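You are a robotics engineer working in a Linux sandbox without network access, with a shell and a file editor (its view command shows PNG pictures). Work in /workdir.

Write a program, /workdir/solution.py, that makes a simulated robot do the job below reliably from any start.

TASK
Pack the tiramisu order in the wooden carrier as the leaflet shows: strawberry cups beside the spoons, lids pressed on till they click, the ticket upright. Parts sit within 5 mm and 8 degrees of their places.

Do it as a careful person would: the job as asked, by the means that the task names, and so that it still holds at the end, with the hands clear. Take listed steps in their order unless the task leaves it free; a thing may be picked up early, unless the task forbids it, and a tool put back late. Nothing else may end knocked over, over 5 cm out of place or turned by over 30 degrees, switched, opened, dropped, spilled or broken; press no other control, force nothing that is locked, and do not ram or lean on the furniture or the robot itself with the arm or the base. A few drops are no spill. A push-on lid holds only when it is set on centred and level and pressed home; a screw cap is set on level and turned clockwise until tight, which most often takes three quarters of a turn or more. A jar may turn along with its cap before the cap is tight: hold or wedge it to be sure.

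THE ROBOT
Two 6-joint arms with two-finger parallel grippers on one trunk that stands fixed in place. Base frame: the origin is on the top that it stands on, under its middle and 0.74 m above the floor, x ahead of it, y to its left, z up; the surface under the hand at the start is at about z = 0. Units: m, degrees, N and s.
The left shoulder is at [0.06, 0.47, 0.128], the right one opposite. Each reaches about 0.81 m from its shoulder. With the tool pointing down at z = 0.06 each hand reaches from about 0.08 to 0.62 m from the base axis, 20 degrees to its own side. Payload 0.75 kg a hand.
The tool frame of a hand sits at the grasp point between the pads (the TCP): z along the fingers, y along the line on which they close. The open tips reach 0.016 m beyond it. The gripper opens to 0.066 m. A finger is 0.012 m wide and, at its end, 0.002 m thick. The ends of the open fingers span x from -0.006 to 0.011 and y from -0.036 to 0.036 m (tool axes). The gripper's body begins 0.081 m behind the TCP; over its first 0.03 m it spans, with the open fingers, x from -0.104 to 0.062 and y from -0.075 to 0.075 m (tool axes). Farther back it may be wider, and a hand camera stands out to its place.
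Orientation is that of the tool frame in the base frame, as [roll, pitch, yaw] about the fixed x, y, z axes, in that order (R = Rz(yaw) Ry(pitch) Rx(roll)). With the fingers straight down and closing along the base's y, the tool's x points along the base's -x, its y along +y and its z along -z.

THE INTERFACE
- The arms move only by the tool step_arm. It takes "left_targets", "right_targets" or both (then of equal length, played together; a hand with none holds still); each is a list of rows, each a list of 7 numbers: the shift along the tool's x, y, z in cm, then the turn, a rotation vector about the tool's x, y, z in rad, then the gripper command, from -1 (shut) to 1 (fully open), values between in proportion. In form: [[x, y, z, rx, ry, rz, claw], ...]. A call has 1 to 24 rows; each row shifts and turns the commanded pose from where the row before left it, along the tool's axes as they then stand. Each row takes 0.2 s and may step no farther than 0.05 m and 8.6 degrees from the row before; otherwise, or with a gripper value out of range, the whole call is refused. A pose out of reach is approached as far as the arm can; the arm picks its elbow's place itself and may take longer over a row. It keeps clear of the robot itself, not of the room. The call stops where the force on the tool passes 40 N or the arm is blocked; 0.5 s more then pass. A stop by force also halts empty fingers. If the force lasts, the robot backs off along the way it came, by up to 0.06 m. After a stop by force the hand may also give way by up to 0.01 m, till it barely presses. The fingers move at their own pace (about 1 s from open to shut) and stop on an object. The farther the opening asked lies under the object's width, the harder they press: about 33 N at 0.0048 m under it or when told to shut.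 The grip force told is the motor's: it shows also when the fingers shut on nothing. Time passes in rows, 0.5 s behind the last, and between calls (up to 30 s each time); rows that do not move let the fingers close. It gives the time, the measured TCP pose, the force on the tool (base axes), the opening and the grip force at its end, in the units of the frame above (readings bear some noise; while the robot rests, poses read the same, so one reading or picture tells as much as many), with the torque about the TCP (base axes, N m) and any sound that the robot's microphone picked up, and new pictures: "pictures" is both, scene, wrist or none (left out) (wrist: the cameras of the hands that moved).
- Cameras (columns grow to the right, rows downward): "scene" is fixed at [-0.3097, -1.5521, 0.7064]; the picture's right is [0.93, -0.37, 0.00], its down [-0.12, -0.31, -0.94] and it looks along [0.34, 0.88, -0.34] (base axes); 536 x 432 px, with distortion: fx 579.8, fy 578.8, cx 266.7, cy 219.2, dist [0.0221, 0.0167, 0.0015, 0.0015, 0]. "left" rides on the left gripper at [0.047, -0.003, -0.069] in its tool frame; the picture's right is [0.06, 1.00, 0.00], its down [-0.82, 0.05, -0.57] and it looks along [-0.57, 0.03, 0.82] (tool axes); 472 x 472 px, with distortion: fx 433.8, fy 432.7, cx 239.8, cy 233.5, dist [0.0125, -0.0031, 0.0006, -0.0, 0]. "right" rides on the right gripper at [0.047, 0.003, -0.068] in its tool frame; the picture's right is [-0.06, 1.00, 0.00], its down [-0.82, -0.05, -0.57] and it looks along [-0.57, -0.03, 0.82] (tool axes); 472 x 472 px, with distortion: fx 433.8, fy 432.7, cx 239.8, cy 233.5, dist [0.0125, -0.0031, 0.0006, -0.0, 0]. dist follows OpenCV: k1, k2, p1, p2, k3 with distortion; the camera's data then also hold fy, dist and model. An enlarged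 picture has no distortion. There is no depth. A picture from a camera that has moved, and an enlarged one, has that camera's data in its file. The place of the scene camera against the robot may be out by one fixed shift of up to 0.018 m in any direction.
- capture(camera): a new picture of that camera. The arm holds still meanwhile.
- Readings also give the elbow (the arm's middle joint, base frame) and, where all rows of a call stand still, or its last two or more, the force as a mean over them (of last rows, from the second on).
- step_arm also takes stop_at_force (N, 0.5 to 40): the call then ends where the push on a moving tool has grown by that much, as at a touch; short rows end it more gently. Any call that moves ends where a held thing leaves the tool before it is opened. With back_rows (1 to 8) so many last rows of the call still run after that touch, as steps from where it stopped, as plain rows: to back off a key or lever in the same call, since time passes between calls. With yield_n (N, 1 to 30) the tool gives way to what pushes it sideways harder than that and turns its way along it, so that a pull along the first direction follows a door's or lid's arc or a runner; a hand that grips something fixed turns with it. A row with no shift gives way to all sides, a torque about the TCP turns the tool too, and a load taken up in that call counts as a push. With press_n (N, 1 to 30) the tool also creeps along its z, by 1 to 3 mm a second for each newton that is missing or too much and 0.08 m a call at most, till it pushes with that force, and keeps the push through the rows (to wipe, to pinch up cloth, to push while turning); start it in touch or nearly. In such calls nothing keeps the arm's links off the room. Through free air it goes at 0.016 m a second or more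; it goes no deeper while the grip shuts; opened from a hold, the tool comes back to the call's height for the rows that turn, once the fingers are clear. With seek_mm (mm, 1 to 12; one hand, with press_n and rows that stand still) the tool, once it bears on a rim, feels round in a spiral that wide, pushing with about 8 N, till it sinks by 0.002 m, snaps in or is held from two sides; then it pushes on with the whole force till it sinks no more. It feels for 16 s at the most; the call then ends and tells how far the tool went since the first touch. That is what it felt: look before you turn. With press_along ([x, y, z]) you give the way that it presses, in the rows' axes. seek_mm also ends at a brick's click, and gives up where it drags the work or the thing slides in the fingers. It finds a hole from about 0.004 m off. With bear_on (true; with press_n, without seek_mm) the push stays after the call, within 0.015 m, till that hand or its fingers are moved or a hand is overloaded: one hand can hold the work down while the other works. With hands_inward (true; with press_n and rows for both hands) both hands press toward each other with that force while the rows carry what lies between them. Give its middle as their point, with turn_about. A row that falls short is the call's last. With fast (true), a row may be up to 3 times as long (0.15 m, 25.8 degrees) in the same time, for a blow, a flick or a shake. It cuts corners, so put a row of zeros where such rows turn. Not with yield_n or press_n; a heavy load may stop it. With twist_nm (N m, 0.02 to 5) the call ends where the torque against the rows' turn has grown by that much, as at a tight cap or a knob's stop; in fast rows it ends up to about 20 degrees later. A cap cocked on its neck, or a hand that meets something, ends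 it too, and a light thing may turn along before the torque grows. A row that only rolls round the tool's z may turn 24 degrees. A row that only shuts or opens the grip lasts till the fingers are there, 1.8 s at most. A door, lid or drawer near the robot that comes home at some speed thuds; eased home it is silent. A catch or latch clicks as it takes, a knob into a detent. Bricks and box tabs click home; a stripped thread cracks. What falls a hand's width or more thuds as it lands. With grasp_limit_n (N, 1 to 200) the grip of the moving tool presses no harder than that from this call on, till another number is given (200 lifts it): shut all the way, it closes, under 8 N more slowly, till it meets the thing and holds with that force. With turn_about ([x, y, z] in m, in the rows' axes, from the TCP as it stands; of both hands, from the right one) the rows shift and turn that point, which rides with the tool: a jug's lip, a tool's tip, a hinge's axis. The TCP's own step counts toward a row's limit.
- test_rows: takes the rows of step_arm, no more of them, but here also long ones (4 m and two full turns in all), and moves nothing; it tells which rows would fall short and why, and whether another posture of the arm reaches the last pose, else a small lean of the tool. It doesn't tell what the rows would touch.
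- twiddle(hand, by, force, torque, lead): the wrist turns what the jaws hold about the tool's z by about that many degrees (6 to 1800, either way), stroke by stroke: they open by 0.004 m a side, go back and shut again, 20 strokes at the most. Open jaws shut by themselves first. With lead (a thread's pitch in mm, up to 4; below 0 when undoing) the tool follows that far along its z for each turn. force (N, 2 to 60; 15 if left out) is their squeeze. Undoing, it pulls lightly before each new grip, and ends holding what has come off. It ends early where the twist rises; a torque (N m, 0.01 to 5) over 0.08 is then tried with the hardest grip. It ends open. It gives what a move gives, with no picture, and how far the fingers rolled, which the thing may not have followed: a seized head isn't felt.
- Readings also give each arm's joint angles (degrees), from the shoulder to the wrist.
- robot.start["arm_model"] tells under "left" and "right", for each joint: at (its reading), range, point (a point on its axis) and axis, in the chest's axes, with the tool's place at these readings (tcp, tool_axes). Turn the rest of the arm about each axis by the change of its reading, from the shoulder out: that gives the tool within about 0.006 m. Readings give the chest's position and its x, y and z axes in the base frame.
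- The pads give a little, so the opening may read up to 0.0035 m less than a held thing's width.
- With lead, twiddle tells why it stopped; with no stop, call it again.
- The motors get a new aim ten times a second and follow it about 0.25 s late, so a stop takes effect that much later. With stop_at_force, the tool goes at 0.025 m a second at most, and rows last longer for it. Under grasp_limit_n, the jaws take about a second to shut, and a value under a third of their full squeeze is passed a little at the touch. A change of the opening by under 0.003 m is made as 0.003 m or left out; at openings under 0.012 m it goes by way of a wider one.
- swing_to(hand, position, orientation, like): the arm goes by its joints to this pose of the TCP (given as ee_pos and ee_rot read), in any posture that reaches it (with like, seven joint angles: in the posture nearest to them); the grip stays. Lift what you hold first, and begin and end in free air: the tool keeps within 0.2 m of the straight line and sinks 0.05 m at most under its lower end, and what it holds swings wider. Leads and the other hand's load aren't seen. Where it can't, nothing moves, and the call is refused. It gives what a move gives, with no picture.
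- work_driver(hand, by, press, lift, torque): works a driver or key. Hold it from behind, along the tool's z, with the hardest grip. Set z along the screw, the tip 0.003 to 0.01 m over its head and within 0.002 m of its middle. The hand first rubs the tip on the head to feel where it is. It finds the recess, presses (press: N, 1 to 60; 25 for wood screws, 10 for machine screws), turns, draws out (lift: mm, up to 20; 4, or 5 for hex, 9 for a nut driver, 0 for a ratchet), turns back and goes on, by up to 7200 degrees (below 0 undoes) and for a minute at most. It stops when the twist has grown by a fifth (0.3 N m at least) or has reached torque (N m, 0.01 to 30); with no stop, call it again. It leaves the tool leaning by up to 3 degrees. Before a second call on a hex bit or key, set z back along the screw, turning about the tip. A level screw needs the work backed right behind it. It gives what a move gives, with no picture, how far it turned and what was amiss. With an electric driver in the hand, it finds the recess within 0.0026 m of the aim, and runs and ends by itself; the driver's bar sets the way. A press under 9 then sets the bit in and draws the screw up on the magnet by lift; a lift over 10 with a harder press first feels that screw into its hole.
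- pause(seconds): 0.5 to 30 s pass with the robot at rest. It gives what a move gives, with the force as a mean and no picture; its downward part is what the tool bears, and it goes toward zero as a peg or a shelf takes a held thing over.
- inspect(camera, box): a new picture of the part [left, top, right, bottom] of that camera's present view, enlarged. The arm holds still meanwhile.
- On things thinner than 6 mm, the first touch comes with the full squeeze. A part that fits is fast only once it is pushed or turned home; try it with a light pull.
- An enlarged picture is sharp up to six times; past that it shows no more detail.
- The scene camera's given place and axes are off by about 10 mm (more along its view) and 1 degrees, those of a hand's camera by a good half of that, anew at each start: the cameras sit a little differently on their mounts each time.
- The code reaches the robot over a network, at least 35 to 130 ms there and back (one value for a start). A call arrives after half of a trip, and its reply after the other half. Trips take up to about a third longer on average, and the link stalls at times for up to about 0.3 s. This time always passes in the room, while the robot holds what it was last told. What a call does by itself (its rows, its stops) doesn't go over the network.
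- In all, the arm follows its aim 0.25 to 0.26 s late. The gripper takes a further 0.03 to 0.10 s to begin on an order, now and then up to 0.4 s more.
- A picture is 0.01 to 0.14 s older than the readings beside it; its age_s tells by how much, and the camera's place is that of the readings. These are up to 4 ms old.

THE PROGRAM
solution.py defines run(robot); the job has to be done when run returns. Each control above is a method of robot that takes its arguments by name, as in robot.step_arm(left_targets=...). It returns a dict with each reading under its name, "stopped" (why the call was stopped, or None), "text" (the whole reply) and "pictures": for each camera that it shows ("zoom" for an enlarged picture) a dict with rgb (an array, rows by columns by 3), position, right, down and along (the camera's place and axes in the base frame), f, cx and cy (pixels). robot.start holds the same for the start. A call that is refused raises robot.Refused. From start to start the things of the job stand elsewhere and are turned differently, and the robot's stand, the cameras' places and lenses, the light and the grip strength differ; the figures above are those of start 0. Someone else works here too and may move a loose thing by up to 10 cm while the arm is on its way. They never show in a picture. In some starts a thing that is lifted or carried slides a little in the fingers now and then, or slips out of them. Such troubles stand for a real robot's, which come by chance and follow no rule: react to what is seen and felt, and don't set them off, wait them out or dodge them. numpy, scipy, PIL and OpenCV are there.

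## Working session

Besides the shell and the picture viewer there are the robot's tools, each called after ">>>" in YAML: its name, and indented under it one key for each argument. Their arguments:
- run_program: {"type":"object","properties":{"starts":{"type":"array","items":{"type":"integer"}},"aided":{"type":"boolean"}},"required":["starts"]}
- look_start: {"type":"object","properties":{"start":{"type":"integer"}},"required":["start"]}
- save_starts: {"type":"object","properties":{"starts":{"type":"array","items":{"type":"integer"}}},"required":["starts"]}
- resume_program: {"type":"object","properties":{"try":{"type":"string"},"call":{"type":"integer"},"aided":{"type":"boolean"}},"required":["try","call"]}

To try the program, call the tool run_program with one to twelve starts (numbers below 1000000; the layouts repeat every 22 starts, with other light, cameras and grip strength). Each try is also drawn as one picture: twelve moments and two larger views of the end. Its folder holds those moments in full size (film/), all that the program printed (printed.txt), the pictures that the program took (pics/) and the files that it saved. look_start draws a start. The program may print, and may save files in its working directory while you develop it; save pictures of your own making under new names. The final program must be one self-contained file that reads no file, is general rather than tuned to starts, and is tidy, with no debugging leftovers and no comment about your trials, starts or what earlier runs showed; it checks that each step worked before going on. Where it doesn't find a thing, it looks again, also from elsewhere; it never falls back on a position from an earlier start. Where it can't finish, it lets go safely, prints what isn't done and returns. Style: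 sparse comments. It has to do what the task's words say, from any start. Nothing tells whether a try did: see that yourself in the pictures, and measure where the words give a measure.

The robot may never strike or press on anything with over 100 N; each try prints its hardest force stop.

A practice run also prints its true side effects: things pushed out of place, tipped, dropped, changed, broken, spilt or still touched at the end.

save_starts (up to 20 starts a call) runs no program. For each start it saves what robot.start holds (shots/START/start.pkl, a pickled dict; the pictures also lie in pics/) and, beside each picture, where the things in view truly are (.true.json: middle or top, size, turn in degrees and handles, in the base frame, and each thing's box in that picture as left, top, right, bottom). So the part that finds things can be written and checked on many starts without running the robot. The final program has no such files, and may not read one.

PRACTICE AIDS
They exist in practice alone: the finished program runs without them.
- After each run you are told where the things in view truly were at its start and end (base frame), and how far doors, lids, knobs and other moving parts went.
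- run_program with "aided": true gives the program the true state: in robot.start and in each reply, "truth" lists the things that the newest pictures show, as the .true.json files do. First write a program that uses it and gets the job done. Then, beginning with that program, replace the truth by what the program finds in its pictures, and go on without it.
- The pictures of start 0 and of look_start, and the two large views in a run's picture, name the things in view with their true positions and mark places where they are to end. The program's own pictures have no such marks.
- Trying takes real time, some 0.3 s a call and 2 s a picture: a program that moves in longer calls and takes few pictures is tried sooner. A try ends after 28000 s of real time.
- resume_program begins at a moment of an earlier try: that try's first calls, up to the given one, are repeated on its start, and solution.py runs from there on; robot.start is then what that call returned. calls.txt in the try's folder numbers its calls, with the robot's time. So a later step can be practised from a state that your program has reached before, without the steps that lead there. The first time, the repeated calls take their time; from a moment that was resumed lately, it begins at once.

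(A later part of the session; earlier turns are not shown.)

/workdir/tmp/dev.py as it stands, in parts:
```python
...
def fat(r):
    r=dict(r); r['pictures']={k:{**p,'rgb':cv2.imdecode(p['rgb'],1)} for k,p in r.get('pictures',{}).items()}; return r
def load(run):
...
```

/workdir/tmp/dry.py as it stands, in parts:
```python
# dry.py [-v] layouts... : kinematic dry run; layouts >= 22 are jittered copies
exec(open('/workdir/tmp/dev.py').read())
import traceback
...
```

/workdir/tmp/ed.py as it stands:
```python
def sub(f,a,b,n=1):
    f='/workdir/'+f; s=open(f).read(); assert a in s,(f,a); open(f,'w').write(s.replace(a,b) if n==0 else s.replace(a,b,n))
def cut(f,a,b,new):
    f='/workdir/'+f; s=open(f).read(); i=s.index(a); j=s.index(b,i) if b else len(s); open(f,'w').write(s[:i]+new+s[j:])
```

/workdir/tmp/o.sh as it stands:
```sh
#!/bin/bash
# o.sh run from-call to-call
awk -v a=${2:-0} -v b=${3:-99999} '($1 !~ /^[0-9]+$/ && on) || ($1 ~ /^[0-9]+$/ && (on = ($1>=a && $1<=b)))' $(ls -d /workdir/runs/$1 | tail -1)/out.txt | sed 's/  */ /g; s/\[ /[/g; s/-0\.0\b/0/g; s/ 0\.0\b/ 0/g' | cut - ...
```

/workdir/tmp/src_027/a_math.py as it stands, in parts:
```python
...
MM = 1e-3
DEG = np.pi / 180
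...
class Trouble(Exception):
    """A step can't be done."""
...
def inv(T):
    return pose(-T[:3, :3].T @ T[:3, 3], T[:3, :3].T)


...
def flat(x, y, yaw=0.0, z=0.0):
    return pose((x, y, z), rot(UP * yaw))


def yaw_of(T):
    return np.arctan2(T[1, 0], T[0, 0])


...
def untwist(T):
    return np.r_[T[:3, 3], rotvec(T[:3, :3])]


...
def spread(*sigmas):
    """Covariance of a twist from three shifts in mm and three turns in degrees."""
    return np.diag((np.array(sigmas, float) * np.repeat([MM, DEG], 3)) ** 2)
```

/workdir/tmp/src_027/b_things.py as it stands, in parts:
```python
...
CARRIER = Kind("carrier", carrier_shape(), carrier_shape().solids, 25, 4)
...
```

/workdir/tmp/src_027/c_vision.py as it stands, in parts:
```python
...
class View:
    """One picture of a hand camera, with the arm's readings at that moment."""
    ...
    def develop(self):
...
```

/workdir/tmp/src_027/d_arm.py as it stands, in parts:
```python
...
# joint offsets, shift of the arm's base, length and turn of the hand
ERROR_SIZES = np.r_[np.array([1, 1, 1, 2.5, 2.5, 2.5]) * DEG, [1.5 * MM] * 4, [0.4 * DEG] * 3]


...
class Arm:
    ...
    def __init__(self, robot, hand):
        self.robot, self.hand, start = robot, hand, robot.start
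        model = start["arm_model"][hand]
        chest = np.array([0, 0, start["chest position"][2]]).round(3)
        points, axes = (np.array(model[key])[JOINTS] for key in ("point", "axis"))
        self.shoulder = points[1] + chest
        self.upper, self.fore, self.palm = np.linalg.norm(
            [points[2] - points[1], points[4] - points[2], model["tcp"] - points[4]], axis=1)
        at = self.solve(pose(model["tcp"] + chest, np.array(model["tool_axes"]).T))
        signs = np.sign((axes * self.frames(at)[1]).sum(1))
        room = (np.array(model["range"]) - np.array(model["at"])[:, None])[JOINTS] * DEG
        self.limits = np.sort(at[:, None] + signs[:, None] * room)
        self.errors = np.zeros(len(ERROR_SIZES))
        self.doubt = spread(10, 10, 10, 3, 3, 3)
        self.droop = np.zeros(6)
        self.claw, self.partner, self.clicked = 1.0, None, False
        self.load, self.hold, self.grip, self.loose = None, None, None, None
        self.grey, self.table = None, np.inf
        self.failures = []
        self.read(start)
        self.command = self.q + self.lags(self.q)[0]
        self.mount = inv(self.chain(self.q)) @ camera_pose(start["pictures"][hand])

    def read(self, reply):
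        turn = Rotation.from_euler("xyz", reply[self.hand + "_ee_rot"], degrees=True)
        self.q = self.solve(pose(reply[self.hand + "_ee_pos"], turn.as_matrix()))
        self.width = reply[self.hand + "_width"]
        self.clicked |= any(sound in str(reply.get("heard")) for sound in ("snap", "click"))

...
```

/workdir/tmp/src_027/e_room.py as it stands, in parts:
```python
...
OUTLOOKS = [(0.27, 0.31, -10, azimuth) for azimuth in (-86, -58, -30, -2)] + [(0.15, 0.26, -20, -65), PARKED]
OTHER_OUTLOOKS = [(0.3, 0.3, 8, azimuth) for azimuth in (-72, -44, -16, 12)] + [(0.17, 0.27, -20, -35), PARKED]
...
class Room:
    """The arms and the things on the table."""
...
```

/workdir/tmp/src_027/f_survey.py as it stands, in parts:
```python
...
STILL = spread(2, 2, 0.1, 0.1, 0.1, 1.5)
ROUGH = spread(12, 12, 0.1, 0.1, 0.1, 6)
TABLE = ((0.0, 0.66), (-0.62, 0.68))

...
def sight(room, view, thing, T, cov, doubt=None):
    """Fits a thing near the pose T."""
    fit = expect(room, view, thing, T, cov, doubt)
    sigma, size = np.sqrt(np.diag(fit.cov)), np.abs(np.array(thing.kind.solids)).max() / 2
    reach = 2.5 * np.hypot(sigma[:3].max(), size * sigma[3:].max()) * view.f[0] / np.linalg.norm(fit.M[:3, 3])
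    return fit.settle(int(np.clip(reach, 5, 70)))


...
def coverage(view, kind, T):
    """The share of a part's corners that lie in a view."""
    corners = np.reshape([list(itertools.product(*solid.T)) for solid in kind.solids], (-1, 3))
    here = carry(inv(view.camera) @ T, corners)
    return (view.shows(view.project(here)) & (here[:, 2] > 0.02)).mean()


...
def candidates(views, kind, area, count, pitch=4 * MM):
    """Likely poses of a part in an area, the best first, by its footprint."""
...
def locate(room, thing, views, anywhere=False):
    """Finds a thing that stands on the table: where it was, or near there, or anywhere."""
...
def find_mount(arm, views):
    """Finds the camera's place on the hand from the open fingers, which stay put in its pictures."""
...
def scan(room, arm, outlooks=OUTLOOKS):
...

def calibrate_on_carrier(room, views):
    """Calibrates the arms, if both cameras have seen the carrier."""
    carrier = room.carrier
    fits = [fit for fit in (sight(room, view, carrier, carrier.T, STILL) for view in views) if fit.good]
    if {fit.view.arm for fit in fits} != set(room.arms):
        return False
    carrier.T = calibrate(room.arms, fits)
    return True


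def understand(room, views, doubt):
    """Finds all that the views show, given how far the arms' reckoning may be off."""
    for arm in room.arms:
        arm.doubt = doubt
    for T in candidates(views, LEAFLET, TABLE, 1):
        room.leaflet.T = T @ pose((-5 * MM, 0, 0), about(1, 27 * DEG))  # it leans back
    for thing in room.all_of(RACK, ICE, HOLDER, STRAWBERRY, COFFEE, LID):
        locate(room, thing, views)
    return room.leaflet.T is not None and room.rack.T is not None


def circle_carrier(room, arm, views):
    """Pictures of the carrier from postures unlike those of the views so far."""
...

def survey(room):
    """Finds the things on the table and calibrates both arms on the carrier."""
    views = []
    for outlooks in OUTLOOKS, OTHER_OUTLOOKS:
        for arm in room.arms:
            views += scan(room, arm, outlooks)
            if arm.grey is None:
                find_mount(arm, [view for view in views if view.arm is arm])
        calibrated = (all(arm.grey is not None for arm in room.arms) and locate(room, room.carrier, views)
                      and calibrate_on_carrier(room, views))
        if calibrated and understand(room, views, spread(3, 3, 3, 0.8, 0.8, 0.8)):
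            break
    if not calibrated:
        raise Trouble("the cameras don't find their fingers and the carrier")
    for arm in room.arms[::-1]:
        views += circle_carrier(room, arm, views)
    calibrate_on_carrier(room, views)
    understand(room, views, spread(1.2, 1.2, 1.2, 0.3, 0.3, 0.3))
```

```bash
cd /workdir && W=200 bash tmp/o.sh 027_start22 50 85; echo; W=200 bash tmp/o.sh 027_start22 395 420; echo; W=200 bash tmp/o.sh 027_start39 580 600;  W=200 bash tmp/o.sh 027_start39 684 700
```

```text
 51 103 fit#135 l ice pa OK 1.00/1.00 61 [-0.1 1.0 0.6 0 0.2 0] tru [-2.2 2.5 0.6] y-180 t0
 61 114 descend gate 14: 24.8/0.5 17.6/0.4 15.3/0.8 12.0/0.6 9.5/1.3 7.3/0.7 5.1/1.5 0.9/1.2 -1.2/0.7 [0.0 -0.1 0]
 62 115 shut 35.6 F 19.3
 63 118 !! step_arm stopped in row 6 (left hand): the held thing left the tool; the commanded pose is now the measured one {}
 63 118 pick TROUBLE the ice pack slipped out of the fingers
 63 118 recover 
 65 122 search carrier
 68 127 fit#136 l carrie OK 1.00/1.00 399 [0 0.6 -0.3 0 -0.1 0] tru [-0.3 1.1 -0.3] y1 t0
 68 127 fit#137 l coffee BAD 0.00/0.35 0 [0.5 -0.1 0 0 0 0] tru [-77.8 70.5 0] y39 t0
 68 127 fit#138 l coffee OK 0.92/0.92 34 [0.5 -1.0 0.4 -0.1 0 0] tru [-0.4 1.0 0.4] y-14 t0
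 68 127 search -> True
 68 127 search ice pack
 70 132 fit#139 l ice pa OK 1.00/1.00 96 [-1.4 2.4 0.3 0.1 0 0.3] tru [-1.4 2.9 0.3] y-179 t0
 70 132 search -> True
 70 132 pick left ice pack tilt 0 w36
 73 138 fit#140 l ice pa OK 1.00/1.00 64 [-0.9 0.8 0.8 0 0 -0.1] tru [-2.4 2.2 0.8] y-179 t0
 84 150 descend gate 14: 24.8/0.2 18.0/1.5 16.5/1.0!-3 13.4/0.4!-5 12.4/0.6 10.1/1.0 8.0/0.4 5.8/0.6 2.4/0.5!3 0/0.6!4 [-0.1 -0.2 0.1]
 85 152 shut 35.6 F 18.0

 398 569 fit#268 l carrie OK 1.00/1.00 214 [0.5 -0.3 0.3 -0.1 0 0] tru [-0.9 1.5 0.3] y0 t0
 398 569 fit#269 l lid OK 1.00/1.00 66 [2.0 -0.8 0 0 0 0] tru [-0.8 1.7 0.6] y105 t0
 398 569 fit#270 l strawb BAD 0.00/0.00 0 [0 0 0 0 0 0] tru [-2.6 2.9 0.1] y146 t0
 398 569 fit#271 l strawb OK 0.82/0.82 36 [0.7 -0.2 0 0 0 0] tru [-0.3 2.2 0.3] y-67 t0
 398 569 fit#272 l coffee BAD 1.00/1.00 16 [0.1 -0.6 0 0 0 0] tru [-1.3 1.8 0.3] y38 t0
 398 569 fit#273 l coffee OK 0.90/0.90 47 [-0.5 -0.1 -0.1 0 0 0] tru [-0.6 1.7 0.1] y-14 t0
 398 569 pack lid 
 398 569 search lid
 401 577 fit#274 r lid OK 1.00/1.00 96 [0.3 0.1 -0.7 0 0.1 0] tru [0.6 1.9 -0.4] y82 t0
 401 577 search -> True
 401 577 pick right lid tilt 0 w56
 403 579 fit#275 r lid BAD 0.59/0.75 50 [-0.3 0.1 -0.4 0 0 -0.2] tru [0.3 2.1 -0.2] y82 t0
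 403 579 pick TROUBLE the lid isn't where it was
 403 579 recover 
 403 579 search carrier
 406 587 fit#276 l carrie OK 1.00/1.00 378 [0.8 -0.6 0 0.1 0 0.1] tru [-1.3 1.0 0] y1 t0
 406 587 search -> True
 406 587 search lid
 409 595 fit#277 r lid OK 0.98/0.98 94 [0.1 -0.7 -0.5 0 0.1 0] tru [0.7 1.3 -0.2] y82 t0
 409 595 search -> True
 409 595 pick right lid tilt 0 w56
 411 597 fit#278 r lid OK 0.86/0.86 76 [-0.1 -0.3 -0.6 0 0 0.1] tru [0.7 1.0 -0.4] y82 t0
 420 606 descend gate 16: 27.5/1.8 24.5/0.5 19.8/0.6 17.3/0.5 12.8/0.5 11.6/0.7 9.7/0.3 4.9/1.4 -0.1/1.2 [0.2 -0.3 0]

 581 774 descend gate 32: 47.3/0.8 37.7/0.4 35.3/0.2 33.6/0.4 30.6/0.1 27.8/0.8 26.1/0.4 23.6/0.2 19.4/0.0 12.9/0.3 5.2/0.5 -0.2/0.4 [-0.3 -0.1 0.1]
 583 774 fit#328 r carrie OK 0.98/0.98 199 [0.1 0.8 0.2 0 0 -0.1] tru [3.2 -5.8 0.2] y-1 t0
 583 774 fit#329 l spoon OK 0.90/0.90 46 [-0.2 -0.2 0.2 -0.1 -0.4 0.5] tru [1.2 -5.2 -0.4] y1 t0
 583 774 fit#330 l carrie OK 0.91/0.91 32 [-0.8 -1.1 -0.6 -0.1 0 0.1] tru [1.8 -4.8 -0.7] y-1 t0
 583 774 fit#331 r spoon BAD 0.41/0.41 16 [-0.3 -0.1 0.3 0 -0.4 -0.6] tru [2.2 -5.6 0.5] y0 t0
 583 774 lower -> True
 586 777 check spoon 
 586 777 fit#332 r carrie OK 0.98/0.98 211 [0.1 0.6 -0.1 0 0 -0.1] tru [3.4 -5.8 -0.1] y-1 t0
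 586 777 fit#333 r spoon OK 0.64/0.64 49 [0.1 0.1 0 -0.6 0.1 -0.4] tru [2.0 -5.3 -0.1] y-0 t2
 588 784 pick right spoon tilt 0 w2
 590 789 fit#334 r spoon BAD 0.55/0.55 42 [0.2 -0.6 0.1 -1.3 0.9 -1.0] tru [2.0 -6.2 0.1] y-1 t2
 590 789 pick TROUBLE the spoon isn't where it was
 590 789 recover 
 590 789 search carrier
 592 792 fit#335 r carrie OK 0.99/0.99 279 [0.2 -0.7 -0.2 -0.2 0.2 0.1] tru [2.4 -5.9 -0.2] y-1 t0
 592 792 search -> True
 592 792 check spoon
 594 794 fit#336 r carrie OK 0.93/0.93 217 [-0.5 0.1 -0.1 0 0.1 0] tru [2.5 -5.5 -0.1] y-1 t0
 594 794 fit#337 r spoon OK 0.62/0.62 48 [-0.1 0.2 0 -1.0 -0.2 -0.5] tru [2.4 -5.0 -0.3] y-0 t2
 594 794 pick right spoon tilt 0 w2
 596 800 fit#338 r spoon OK 0.78/0.78 60 [-0.8 -1.4 -0.1 0 0.2 0.3] tru [0.9 -4.5 -0.1] y-0 t2
 684 915 check spoon 
 684 915 fit#359 r carrie OK 0.94/0.94 202 [0.0 0.3 -0.4 -0.1 0 0] tru [3.5 -5.6 -0.4] y-1 t0
 684 915 fit#360 r spoon BAD 0.57/0.57 44 [0.3 0 0 0.5 0 -0.2] tru [2.1 -4.7 -0.3] y-1 t1
 688 924 fit#361 r carrie OK 0.89/0.89 198 [0.0 -0.4 -0.2 0 0 0] tru [2.8 -5.5 -0.2] y-1 t0
 688 924 fit#362 r spoon OK 0.65/0.65 50 [0.3 -0.3 0 1.3 0.2 -0.2] tru [2.3 -4.6 -0.2] y-1 t1
 688 924 pick right spoon tilt 0 w2
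 690 928 fit#363 r spoon BAD 0.27/0.27 21 [-1.3 0.9 -0.1 -2.8 -1.1 -0.2] tru [-0.8 -6.5 -0.1] y-1 t1
 690 928 pick TROUBLE the spoon isn't where it was
 690 928 recover 
 690 928 search carrier
 692 932 fit#364 r carrie OK 0.98/0.98 237 [-0.1 -1.3 -0.2 0 0 0.1] tru [1.8 -5.3 -0.2] y-1 t0
 692 932 search -> True
 692 932 check spoon
 694 934 fit#365 r carrie OK 1.00/1.00 220 [-0.1 0.3 -0.2 0.1 -0.1 -0.1] tru [2.1 -5.2 -0.2] y-1 t0
 694 934 fit#366 r spoon OK 0.66/0.66 51 [-0.4 0.4 0 0.4 0.2 -0.1] tru [1.4 -4.4 -0.1] y-1 t1
 694 934 pick right spoon tilt 0 w2
 696 938 fit#367 r spoon OK 0.77/0.77 59 [1.5 -0.1 0 -0.4 -0.9 0.2] tru [1.2 -3.8 0] y-1 t1
```

```bash
cd /workdir && python3 tmp/fv.py 027_start39 334z 337z 363z 367z
```

```text
334 spoon 0.55 42 [ 0.18 -0.6   0.06 -1.29  0.85 -0.95] [0.55 0.74 1.28 0.67 0.46 1.91]
337 spoon 0.62 48 [-0.09  0.22  0.01 -0.95 -0.21 -0.54] [0.89 1.75 0.37 1.23 0.6  1.33]
363 spoon 0.27 21 [-1.29  0.9  -0.11 -2.78 -1.08 -0.17] [0.78 2.21 1.33 1.6  0.54 1.52]
367 spoon 0.77 59 [ 1.49 -0.07 -0.03 -0.41 -0.92  0.16] [0.89 0.48 1.08 0.38 0.65 1.4 ]
```

View /workdir/tmp/m.png

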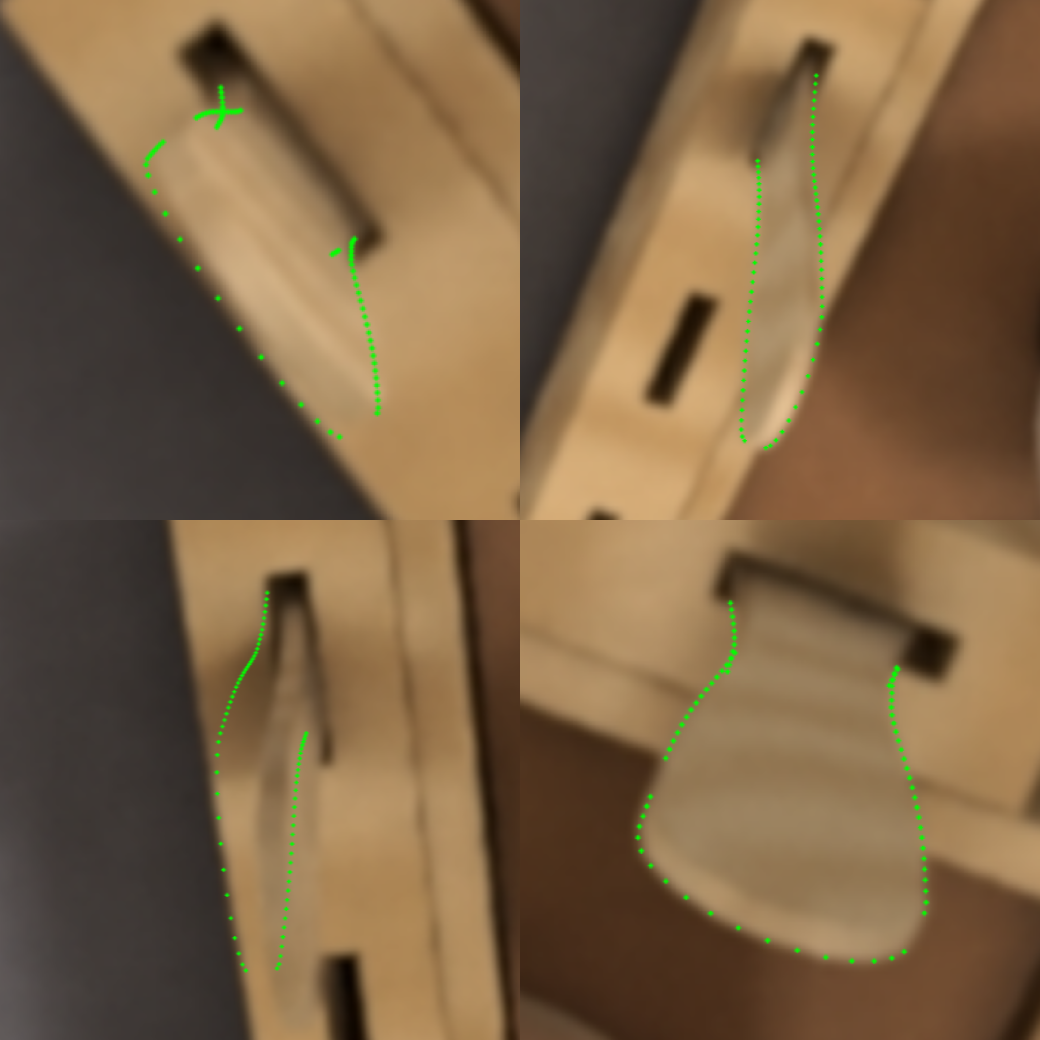

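```bash
cd /workdir && cat src/g_plan.py; cat src/b_things.py; sed -n 95,140p src/a_math.py; cat tmp/ed.py
```

```text
# ---------------------------------------------------------------- choosing grips

class Hold:
    """A way to take a part; lengths in mm."""

    def __init__(self, headings, height, depth, width, opening, squeeze, back=0, cost=0.0):
        self.headings = np.array(headings) * DEG  # of the tool in the part's frame
        self.height, self.back = height * MM, back * MM  # of the grip on the part
        self.pad = np.array([2 * MM, 0, TIP - depth * MM])  # of the grip on the tool
        self.width, self.opening, self.squeeze, self.cost = width * MM, opening * MM, squeeze, cost
        self.thin = width < 3  # the hand's own camera then sees the part edge on
        self.turns = pose(np.zeros((len(headings), 3)), about(2, self.headings - self.headings[0]))

    def grasps(self, tilt):
        point = about(2, self.headings[0]) @ [-self.back, 0, self.height + 4 * MM * abs(np.sin(tilt))]
        return self.turns @ downward(point, self.headings[0], tilt) @ pose(-self.pad)


ANY = range(0, 360, 15)
CUP_HOLD = Hold(ANY, 57, 13, 51, 66, 10)
HOLDS = {ICE: [Hold((0, 180), 17.5, 5, 36, 52, 20)], HOLDER: [Hold((0, 180), 46, 10, 4, 26, 20)],
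         STRAWBERRY: [CUP_HOLD], COFFEE: [CUP_HOLD], LID: [Hold(ANY, 7, 4, 56, 66, 10)],
         SPOON: [Hold((90, 270), 84, 9, 2, 22, 20), Hold((0, 180), 82, 7, 17, 36, 15, cost=0.8)],
         TICKET: [Hold((0, 180), 74, 9, 0.6, 22, 20), Hold((0, 180), 74, 9, 0.6, 22, 20, back=20, cost=0.3)]}
# how high over its seat a part meets its opening, and how well centred it must be there along x and y (mm)
ENTRY = {ICE: (8, 1.2, 0.7), HOLDER: (9, 0.6, 0.6), STRAWBERRY: (29, 1.3, 1.3), COFFEE: (29, 1.3, 1.3),
         LID: (7, 0.8, 0.8), SPOON: (32, 0.5, 2), TICKET: (20, 0.9, 0.5)}
TILTS = np.arange(-48, 49, 8) * DEG


def effort(room, arm, poses, thing, opening):
    """How awkward each tool pose is for taking or leaving a thing; infinite where it can't be had."""
    q = arm.angles(poses)
    strain = np.maximum(arm.strain(q), arm.strain(arm.angles(raised(poses, 0.045))))
    cost = np.where(strain < 0.97, 3 * np.maximum(strain - 0.4, 0) ** 2, np.inf)
    cost += 0.2 * (q[:, 5] / np.pi) ** 2 + 0.6 * (1 + poses[:, 2, 2]) + arm.shyness(q)
    cost += 2 * np.maximum(0, -poses[:, 1, 3] * np.sign(arm.shoulder[1]))
    ok = np.isfinite(cost)
    gap = clearance(arm, poses[ok], hand_balls(opening), room.obstacles(arm, thing, partner_at=[]), -1)
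    cost[ok] += np.where(gap > 0.5 * MM, np.maximum(1 - gap / 0.012, 0) ** 2, np.inf)
    return cost


def turn_cost(kind, angle):
    """The ticket should keep its printed side the way the leaflet shows."""
    return (kind is TICKET) * 0.6 * (1 - np.cos(angle))


def plan(room, thing, source, target):
    """The cost, arm, hold and grasp of the best way to carry a thing between two poses in one go."""
    best = np.inf, None, None, None
    for arm, hold, tilt in itertools.product(room.arms, HOLDS[thing.kind], TILTS):
        grasps = hold.grasps(tilt)
        end_on = (thing.kind in FLAT) * np.exp(-((tilt / DEG + 35) / 14) ** 2)  # as its camera would see it
        cost = hold.cost + end_on + effort(room, arm, source @ grasps, thing, hold.opening)
        if cost.min() < best[0]:
            turning = turn_cost(thing.kind, hold.headings[:, None] - hold.headings)
            cost += (effort(room, arm, target @ grasps, thing, hold.opening) + turning).min(1)
            if cost.min() < best[0]:
                best = cost.min(), arm, hold, grasps[cost.argmin()]
    return best


def best_turn(room, arm, target):
    """Of the turns in which the held thing looks the same, the easiest one at the target."""
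    thing, hold = arm.load, arm.hold
    cost = effort(room, arm, target @ hold.turns @ inv(arm.grip), thing, hold.opening)
    cost += turn_cost(thing.kind, hold.headings - hold.headings[0])
    if np.isinf(cost.min()):
        raise Trouble(f"the {thing.kind.name} can't be brought to its place")
    return hold.turns[cost.argmin()]


def seats(kind):
    """Where parts of a kind belong, in the carrier's frame."""
    holes = [flat(x * MM, y * MM, 0, FLOOR) for x, y in HOLES]
    return {ICE: [pose(UP * FLOOR)], HOLDER: [pose(UP * LEDGE)], STRAWBERRY: holes[:2], COFFEE: holes[2:],
            LID: [raised(hole, LID_SEAT) for hole in holes],
            SPOON: [flat(110.15 * MM, y * MM, 0, SPOON_FLOOR) for y in SPOON_SLOTS[::-1]],
            TICKET: [flat(0, 102 * MM, 0, TICKET_FLOOR)]}[kind]

# ---------------------------------------------------------------- the parts
# Each part's frame lies under its middle. The carrier's x points to the spoons, its y to the ticket.

class Kind:
    def __init__(self, name, shape, solids, height, turns, round_=False):
        self.name, self.shape, self.solids, self.round = name, shape, solids, round_
        self.height = height * MM  # where its footprint shows best
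        self.turns = turns  # how many yaws its footprint allows


def carrier_shape():
    solids = [box(-100, 100, -95, 95, 0, 5), box(100, 120, -80, 80, 0, 40), box(-40, 40, 95, 109, 0, 40)]
    for s in (-1, 1):
        solids += [np.sort(part * [s, s, 1], axis=0) for part in (
            box(94, 100, -95, 95, 0, 40), box(-100, 100, 89, 95, 0, 40), box(86.2, 94, -89, 89, 5, 31),
            box(-60, 60, 19.5, 22.5, 5, 13), box(77, 80, -14, 14, 5, 13))]
    slots = [box(108, 112.3, y - 9.8, y + 9.8, 0, 40) for y in SPOON_SLOTS]
    return Blocks("wood", solids, slots + [box(-31.5, 31.5, 100.3, 103.7, 0, 40)])


def spoon_profile():
    end = [(8.5 * np.sin(a), 8.5 - 8.5 * np.cos(a)) for a in np.linspace(0, np.pi / 2, 9)]
    half = end + [(8.5 - 2.75 * np.exp(-((z - 47) / 18) ** 2), z) for z in range(11, 47, 4)]
    return half + [(width, 94 - z) for width, z in half[::-1]]


def cup(name, tint):
    return Kind(name, Dessert(tint), [box(-25.5, 25.5, -25.5, 25.5, 0, 60)], 56, 1, True)


FLOOR, LEDGE, LID_SEAT, SPOON_FLOOR, TICKET_FLOOR = np.array([5, 31, 53, 8, 20]) * MM
SPOON_SLOTS = (-60, -20, 20, 60)
RACK_SLOTS = (-5.5, 34.5, 74.5, 114.5)
RACK_TICKET, RACK_FLOOR = -85.5, 6 * MM
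HOLES = tuple(itertools.product((42, -42), (48, -48)))
CARRIER = Kind("carrier", carrier_shape(), carrier_shape().solids, 25, 4)
ICE = Kind("ice pack", Hull("blue", rounded((150, 36, 24), 5)), [box(-75, 75, -18, 18, 0, 24)], 14, 1)
CARD = [box(-92.4, 92.4, -87.4, 87.4, 0, 3), box(-45, 45, -2, 2, 3, 58)]
HOLDER = Kind("pot holder", Blocks("card", CARD, holes=[np.array([x, y, 24.5, 3]) * MM for x, y in HOLES]), CARD, 2, 2)
STRAWBERRY, COFFEE = cup("strawberry cup", "red"), cup("coffee cup", "cocoa")
LID = Kind("lid", Hull("white", turned([(27.8, 0), (28.1, 2), (28.1, 9), (25.8, 14), (23, 16.3)])),
           [box(-28, 28, -28, 28, 0, 16.5)], 9, 1, True)
SPOON = Kind("spoon", Plate("wood", spoon_profile(), 2), [box(-1, 1, -8.5, 8.5, 0, 94)], 47, 1)
TICKET = Kind("ticket", Hull("yellow", rounded((60, 1.5, 85), 0)), [box(-30, 30, -1, 1, 0, 85)], 55, 1)
RACK = Kind("rack", Blocks("card", [box(-16, 16, -135, 135, 0, 30)]), [box(-16, 16, -135, 135, 0, 30)], 20, 1)
LEAFLET = Kind("leaflet", Hull("white", np.zeros((1, 3))), [box(0, 200, -212, 212, 0, 300)], 0, 1)
FLAT = (SPOON, TICKET)
ORDER = [ICE, HOLDER] + [STRAWBERRY] * 2 + [COFFEE] * 2 + [LID] * 4 + [SPOON] * 4 + [TICKET]

def twist(x):
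    return pose(x[:3], rot(x[3:]))


def untwist(T):
    return np.r_[T[:3, 3], rotvec(T[:3, :3])]


def adjoint(T):
    A = np.zeros((6, 6))
    A[:3, :3] = A[3:, 3:] = T[:3, :3]
    A[:3, 3:] = skew(T[:3, 3]) @ T[:3, :3]
    return A


def carry(T, points):
    return np.asarray(points) @ T[:3, :3].T + T[:3, 3]


def blend(A, B, shares):
    """Poses on the straight way from A to B."""
    turn = rotvec(A[:3, :3].T @ B[:3, :3])
    return np.array([pose(A[:3, 3] + (B[:3, 3] - A[:3, 3]) * s, A[:3, :3] @ rot(turn * s)) for s in shares])


def downward(p, heading, tilt=0.0):
    """The tool at p with its camera looking along the heading; tilt swings the fingers that way."""
    return pose(p, about(2, heading) @ about(1, np.pi - tilt))


def shifted(T, by):
    return pose(by) @ T


def raised(T, height):
    return shifted(T, UP * height)


def unit(v):
    return v / np.maximum(np.linalg.norm(v, axis=-1, keepdims=True), 1e-12)


def spread(*sigmas):
    """Covariance of a twist from three shifts in mm and three turns in degrees."""
    return np.diag((np.array(sigmas, float) * np.repeat([MM, DEG], 3)) ** 2)
def sub(f,a,b,n=1):
    f='/workdir/'+f; s=open(f).read(); assert a in s,(f,a); open(f,'w').write(s.replace(a,b) if n==0 else s.replace(a,b,n))
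def cut(f,a,b,new):
    f='/workdir/'+f; s=open(f).read(); i=s.index(a); j=s.index(b,i) if b else len(s); open(f,'w').write(s[:i]+new+s[j:])
```

```bash
cd /workdir && python3 - <<'E'
import sys; sys.path.insert(0,'tmp')
from ed import *
cut('src/f_survey.py','def calibrate_on_carrier','def understand','''def spot_carrier(room, view, doubt):
    """Fits the carrier in a view whose arm may be far off in its reckoning."""
    carrier = room.carrier
    fits = [sight(room, view, carrier, carrier.T, STILL, doubt)]
    if fits[0].support < 0.9:
        for T in candidates([view], CARRIER, carrier.T[:2, 3:] + [-0.13, 0.13], 1):
            quarters = np.round((yaw_of(carrier.T) - yaw_of(T)) / (np.pi / 2))
            fits.append(sight(room, view, carrier, T @ flat(0, 0, quarters * np.pi / 2), STILL, doubt))
        fits += [sight(room, view, carrier, fit.T, STILL, doubt) for fit in fits if fit.support > 0.3]
    return max(fits, key=lambda fit: fit.count * fit.support)


def calibrate_on_carrier(room, views, needed):
    """Calibrates the arms, on the clearest sightings first; False unless so many of each camera's then agree."""
    carrier = room.carrier
    for doubt, least in (UNTRIED, 0.8), (TRIED, 0.7), (CALIBRATED, 0.7):
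        fits = [spot_carrier(room, view, doubt) for view in views if coverage(view, CARRIER, carrier.T) > 0.1]
        fits = [fit for fit in fits if fit.support > least and fit.count > 80]
        if {fit.view.arm for fit in fits} != set(room.arms):
            return False
        carrier.T = calibrate(room.arms, fits)
    agreed = [fit.view.arm for fit in fits if np.linalg.norm((fit.T - carrier.T)[:3, 3]) < 5 * MM]
    return all(agreed.count(arm) >= needed for arm in room.arms)


''')
sub('src/f_survey.py','''TABLE = ((0.0''','''TABLE = ((0.0''')
sub('src/d_arm.py','''ERROR_SIZES = np.r_[np.array([1, 1, 1, 2.5, 2.5, 2.5]) * DEG, [1.5 * MM] * 4, [0.4 * DEG] * 3]
''','''ERROR_SIZES = np.r_[np.array([1.3, 0.7, 0.7, 3, 2.5, 2.5]) * DEG, [1.5 * MM] * 4, [0.4 * DEG] * 3]
# how far the reckoned pose of a hand may be off, as its calibration goes on
UNTRIED, TRIED, CALIBRATED = (spread(*[shift] * 3, *[turn] * 3) for shift, turn in ((10, 3), (3, 0.8), (1.2, 0.3)))
''')
sub('src/d_arm.py','self.doubt = spread(10, 10, 10, 3, 3, 3)','self.doubt = UNTRIED')
cut('src/f_survey.py','def survey(room)',None,'''def survey(room):
    """Finds the things on the table and calibrates both arms on the carrier."""
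    views = []
    for outlooks in OUTLOOKS, OTHER_OUTLOOKS:
        for arm in room.arms:
            views += scan(room, arm, outlooks)
            if arm.grey is None:
                find_mount(arm, [view for view in views if view.arm is arm])
        calibrated = (all(arm.grey is not None for arm in room.arms) and locate(room, room.carrier, views)
                      and calibrate_on_carrier(room, views, 1))
        if calibrated and understand(room, views, TRIED):
            break
    if not calibrated:
        raise Trouble("the cameras don't find their fingers and the carrier")
    for _ in range(3):
        for arm in room.arms[::-1]:
            views += circle_carrier(room, arm, views)
        if calibrate_on_carrier(room, views, 4):
            understand(room, views, CALIBRATED)
            return
        locate(room, room.carrier, views[-5:])
    raise Trouble("the cameras don't agree on the carrier")
''')
E
cat > tmp/cal.py <<'E'
# offline survey calibration on logged runs
exec(open('/workdir/tmp/dev.py').read())
_cal=calibrate
def calibrate(arms,fits):
    T=_cal(arms,fits); global last; last=fits
    if VERB: print('     ',' '.join('%s%d:%.0f/%.1f'%(f.view.arm.hand[0],f.view.i,f.support*100,np.linalg.norm((f.T-T)[:3,3])*1e3) for f in fits))
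    return T
VERB='-v' in sys.argv
for pat in [a for a in sys.argv[1:] if a[0]!='-']:
  for d in sorted(glob.glob(f'/workdir/runs/{pat}/states.pkl')):
    run=d.split('/')[-2]; S=pickle.load(open(d,'rb'))
    if not S: continue
    n=min(S); L=pickle.load(open(d.replace('states','log'),'rb'))[:n+1]
    class Rb: start=fat(L[0][2])
    R=Room(Rb); V=[]
    for i,(nm,k,r) in enumerate(L):
        for a in R.arms:
            if a.hand+'_ee_pos' in r: a.read(r)
            if i and a.hand in r['pictures']: v=View(fat(r)['pictures'][a.hand],a); v.i=i; V.append(v)
    for a in R.arms: find_mount(a,[v for v in V if v.arm is a][:6])
    for v in V: v.develop()
    t0=time.time(); first=V[:-10]
    ok=locate(R,R.carrier,first) and calibrate_on_carrier(R,first,1); e1=[a.errors[:6]/DEG for a in R.arms]
    ok2=ok and understand(R,first,TRIED); m1=[t.kind.name for t in R.things if t.T is None]
    ok3=ok and calibrate_on_carrier(R,V,4); understand(R,V,CALIBRATED)
    res=np.array([untwist(inv(R.carrier.T)@f.T)*U for f in last])
    print(run,len(V),ok,ok2,ok3,m1,[t.kind.name for t in R.things if t.T is None],'n',[sum(f.view.arm is a for f in last) for a in R.arms],'minsup %.2f'%min(f.support for f in last),'rms',np.sqrt((res**2).mean(0))[:3].round(1),'l',(R.left.errors[:6]/DEG).round(1),'r',(R.right.errors[:6]/DEG).round(1),'%.0fs'%(time.time()-t0),flush=True)
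E
export OMP_NUM_THREADS=1; python3 tmp/cal.py -v 027_start41 027_start22 2>&1 | cut -c1-260
```

```text
      l3:100/9.2 l5:99/0.1 l7:99/0.9 l11:97/2.0 r15:100/0.9 r17:99/1.1
      l3:100/2.0 l5:99/0.1 l7:99/0.9 l11:98/1.7 r15:100/0.8 r17:99/0.7
      l3:100/0.8 l5:99/0.1 l7:99/0.7 l11:97/1.0 r15:100/0.4 r17:99/0.5
      l3:99/6.1 l5:99/0.7 l7:99/1.2 l11:98/2.8 r15:100/1.3 r17:99/0.3 r29:91/0.4 r31:83/0.4 r33:96/0.1 r35:97/0.1 l40:85/0.8 l42:100/0.7 l45:100/0.6 l47:81/0.7
      l3:98/2.6 l5:99/0.8 l7:99/1.1 l11:97/2.8 r15:100/1.0 r17:99/0.5 r27:71/0.5 r29:91/0.4 r31:83/0.4 r33:96/0.0 r35:97/0.2 l38:78/0.5 l40:85/1.1 l42:100/0.8 l45:100/1.0 l47:81/0.7
      l3:100/1.6 l5:99/0.6 l7:100/0.6 l11:98/2.0 r15:100/0.6 r17:99/0.4 r27:72/0.5 r29:91/0.4 r31:83/0.3 r33:95/0.0 r35:97/0.2 l38:75/2.7 l40:85/1.1 l42:100/0.9 l45:100/0.9 l47:82/0.7
027_start41 22 True True True [] [] n [9, 7] minsup 0.72 rms [0.6 0.8 0.5] l [ 1.1  0.1  0.  -1.8  1.9  0.6] r [ 2.6  0.2 -0.  -6.4 -0.3  2.9] 13s
      l3:100/1.7 l5:99/0.6 l7:97/0.6 l11:98/5.9 r15:92/4.6 r17:83/0.6
      l3:100/0.7 l5:99/0.7 l7:99/0.5 l11:98/1.3 r15:94/2.0 r17:82/0.6
      l3:100/0.7 l5:99/0.7 l7:99/0.4 l11:98/0.5 r15:92/1.0 r17:82/0.6
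      l3:100/0.9 l5:99/1.1 l7:98/1.5 l11:98/3.2 r15:95/8.3 r17:83/0.7 r27:87/0.4 r31:99/0.6 r33:95/0.3 l38:91/0.5 l42:87/1.9 l44:99/0.5 l46:89/1.2
      l3:100/0.7 l5:99/1.2 l7:98/0.7 l11:98/1.7 r15:92/2.0 r17:83/0.6 r27:87/0.3 r31:99/0.5 r33:95/0.3 l38:91/0.6 l40:80/0.8 l42:87/1.8 l44:99/0.5 l46:89/1.0
      l3:100/0.8 l5:99/1.2 l7:98/0.6 l11:98/1.2 r15:92/1.3 r17:84/0.5 r27:87/0.3 r31:99/0.5 r33:95/0.3 l38:91/0.6 l40:79/0.6 l42:86/1.5 l44:99/0.5 l46:89/0.8
027_start22 22 True True True [] [] n [9, 5] minsup 0.79 rms [0.6 0.5 0.3] l [-0.1  0.2 -0.4  1.1  1.3 -1.5] r [ 0.2  0.2  0.  -0.1 -0.3 -0.3] 16s
```

```bash
cd /workdir && export OMP_NUM_THREADS=1; (python3 tmp/cal.py '021*' '022*' '023*' '027*' > tmp/cal1.txt 2>&1 &  python3 tmp/cal.py '024*' '020*' '019*' '018*' > tmp/cal2.txt 2>&1; wait); cat tmp/cal1.txt tmp/cal2.txt | cut -c1-220
```

```text
021_start1 22 True True True [] [] n [9, 7] minsup 0.77 rms [0.6 0.6 0.5] l [ 0.2 -0.   0.3 -0.6 -1.  -2.6] r [-0.6 -0.2  0.1  2.2 -0.8  0.3] 12s
021_start2 22 True True True [] [] n [9, 6] minsup 0.72 rms [0.5 0.6 0.3] l [-0.8  0.   0.1  1.9 -0.7  1.8] r [-1.  -0.2 -0.   2.5  0.5 -2.2] 16s
021_start7 22 True True True [] [] n [9, 7] minsup 0.79 rms [0.5 0.4 0.3] l [-0.   0.4 -0.6  0.4 -0.7  2.3] r [ 0.4  0.2 -0.2 -1.4 -1.2  2.7] 12s
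021_start8 22 True True True [] [] n [9, 7] minsup 0.83 rms [0.6 0.6 0.5] l [ 0.   0.2 -0.  -0.5  0.6 -1. ] r [ 0.5  0.1 -0.1 -1.9  1.3 -1.8] 12s
023_start10 22 True True True [] [] n [8, 8] minsup 0.83 rms [0.5 0.5 0.7] l [-0.6 -0.2 -0.2  0.5 -1.5 -1.9] r [-0.3 -0.  -0.1 -0.1  0.3 -1.2] 13s
023_start13 22 True True True [] [] n [8, 7] minsup 0.83 rms [0.5 0.5 0.4] l [-0.1  0.1 -0.   0.7  0.   0. ] r [-0.6  0.1 -0.1  2.5 -0.6 -1.4] 12s
023_start16 22 True True True [] [] n [9, 7] minsup 0.82 rms [0.4 0.5 0.3] l [ 0.3 -0.1 -0.   1.2  0.5 -1.4] r [ 0.9  0.2  0.  -0.6 -2.9 -1.3] 12s
023_start17 22 True True True [] [] n [7, 7] minsup 0.78 rms [0.6 0.6 0.4] l [ 1.1 -0.1 -0.2 -4.7 -1.4  1.4] r [-0.5  0.1  0.  -0.5  0.6 -3.3] 12s
023_start18 22 True True True [] [] n [7, 8] minsup 0.75 rms [0.5 0.6 0.5] l [-0.8 -0.2  0.2  4.3 -0.2 -1.9] r [ 0.5  0.  -0.1  0.9 -2.8  1.8] 15s
023_start24 22 True True True [] [] n [9, 8] minsup 0.79 rms [0.6 0.4 0.5] l [-0.8 -0.1  0.3  1.9 -0.8  1.8] r [-0.9 -0.1 -0.1  2.5  0.5 -2. ] 13s
027_start21 22 True True True [] [] n [9, 7] minsup 0.77 rms [0.7 0.6 0.5] l [-0.3  0.4 -0.2  3.6  1.5  4.7] r [ 2.2  0.5 -0.7 -4.  -2.5 -3.8] 15s
027_start22 22 True True True [] [] n [9, 5] minsup 0.79 rms [0.6 0.5 0.3] l [-0.1  0.2 -0.4  1.1  1.3 -1.5] r [ 0.2  0.2  0.  -0.1 -0.3 -0.3] 15s
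027_start25 22 True True True [] [] n [8, 8] minsup 0.75 rms [0.5 0.3 0.4] l [-1.7  0.2 -0.1  3.9 -1.7 -3.2] r [-0.8  0.2 -0.4  0.7  1.6 -1. ] 15s
027_start33 22 True True True [] [] n [9, 7] minsup 0.77 rms [0.6 0.7 0.6] l [ 1.2 -0.1 -0.5 -1.3  2.5 -2.4] r [ 1.1  0.  -0.4 -0.2 -2.  -0.4] 11s
027_start34 22 True True True [] [] n [9, 7] minsup 0.82 rms [0.6 0.4 0.2] l [-0.3  0.2 -0.4  0.2 -2.2 -0.6] r [-0.9  0.1 -0.3  1.9 -1.  -0.6] 11s
027_start39 22 True True True [] [] n [7, 7] minsup 0.72 rms [0.4 0.6 0.2] l [ 1.1 -0.2 -0.1 -4.7 -1.4  1.5] r [-0.5  0.2 -0.1 -0.5  0.6 -3.2] 14s
027_start40 22 True True True [] [] n [8, 9] minsup 0.82 rms [0.5 0.5 0.4] l [-0.7 -0.2  0.2  4.3 -0.2 -1.8] r [ 0.4  0.1 -0.2  0.9 -2.8  2.3] 12s
027_start41 22 True True True [] [] n [9, 7] minsup 0.72 rms [0.6 0.8 0.5] l [ 1.1  0.1  0.  -1.8  1.9  0.6] r [ 2.6  0.2 -0.  -6.4 -0.3  2.9] 14s
024_start10 22 True True True [] [] n [8, 8] minsup 0.81 rms [0.6 0.5 0.6] l [-0.7 -0.3 -0.1  0.5 -1.5 -1.9] r [-0.3 -0.1 -0.1 -0.1  0.3 -1.1] 12s
024_start11 22 True True True [] [] n [9, 7] minsup 0.85 rms [0.8 0.6 0.7] l [ 1.2 -0.  -0.5 -1.3  2.5 -2.4] r [ 1.1  0.1 -0.5 -0.2 -2.  -0.5] 10s
024_start12 22 True True True [] [] n [9, 7] minsup 0.83 rms [0.5 0.4 0.4] l [-0.4  0.3 -0.4  0.2 -2.3 -0.6] r [-0.8 -0.1 -0.1  1.9 -1.2 -0.4] 13s
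024_start14 22 True True True ['ice pack'] ['ice pack'] n [8, 7] minsup 0.70 rms [0.6 0.4 0.4] l [ 0.7 -0.1  0.3 -2.3 -0.3 -0.1] r [ 1.6  0.2 -0.3 -4.9  0.  -5.3] 16s
024_start15 22 True True True [] [] n [8, 7] minsup 0.76 rms [0.4 0.5 0.5] l [-0.2 -0.2  0.3 -0.6 -0.7 -1.7] r [ 1.2  0.1  0.3 -5.2  0.7 -2.5] 15s
024_start19 22 True True True [] [] n [9, 7] minsup 0.76 rms [0.7 0.6 0.4] l [ 1.1  0.   0.1 -1.8  2.   0.5] r [ 2.6  0.1 -0.  -6.4 -0.3  2.7] 13s
024_start20 22 True True True [] [] n [7, 8] minsup 0.84 rms [0.6 0.4 0.3] l [-1.  -0.1  0.3  3.2  1.1 -1.7] r [-0.8 -0.2  0.2  2.3  1.3 -1.5] 13s
024_start9 22 True True True [] [] n [9, 7] minsup 0.72 rms [0.5 0.6 0.4] l [-0.2 -0.1  0.5 -0.3 -2.9 -0.7] r [ 0.4  0.1 -0.3 -2.  -0.6  0.1] 14s
020_start1 22 True True True [] [] n [9, 8] minsup 0.76 rms [0.5 0.6 0.5] l [ 0.3 -0.   0.2 -0.6 -1.  -2.6] r [-0.7 -0.2  0.1  2.2 -0.7  0.3] 13s
020_start2 22 True True True [] [] n [9, 7] minsup 0.75 rms [0.5 0.5 0.3] l [-0.9 -0.1  0.2  1.8 -0.7  1.7] r [-0.9 -0.2  0.   2.5  0.5 -2.2] 15s
020_start5 22 True True True [] [] n [9, 7] minsup 0.83 rms [0.4 0.3 0.4] l [ 0.1 -0.   0.  -1.8 -2.1  4.1] r [ 1.3  0.5 -0.4 -5.7  0.4 -1.4] 11s
020_start7 22 True True True [] [] n [9, 7] minsup 0.77 rms [0.6 0.3 0.4] l [-0.1  0.4 -0.7  0.4 -0.7  2.3] r [ 0.4  0.2 -0.2 -1.4 -1.2  2.7] 12s
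018_start0 22 True True True [] [] n [9, 7] minsup 0.78 rms [0.5 0.5 0.4] l [-0.2  0.1 -0.3  1.2  1.2 -1.7] r [ 0.2  0.1  0.1 -0.1 -0.3 -0.3] 13s
018_start3 22 True True True [] [] n [8, 8] minsup 0.76 rms [0.4 0.4 0.3] l [-1.8  0.1 -0.   4.  -1.8 -3.1] r [-0.7  0.3 -0.5  0.7  1.7 -0.9] 14s
```

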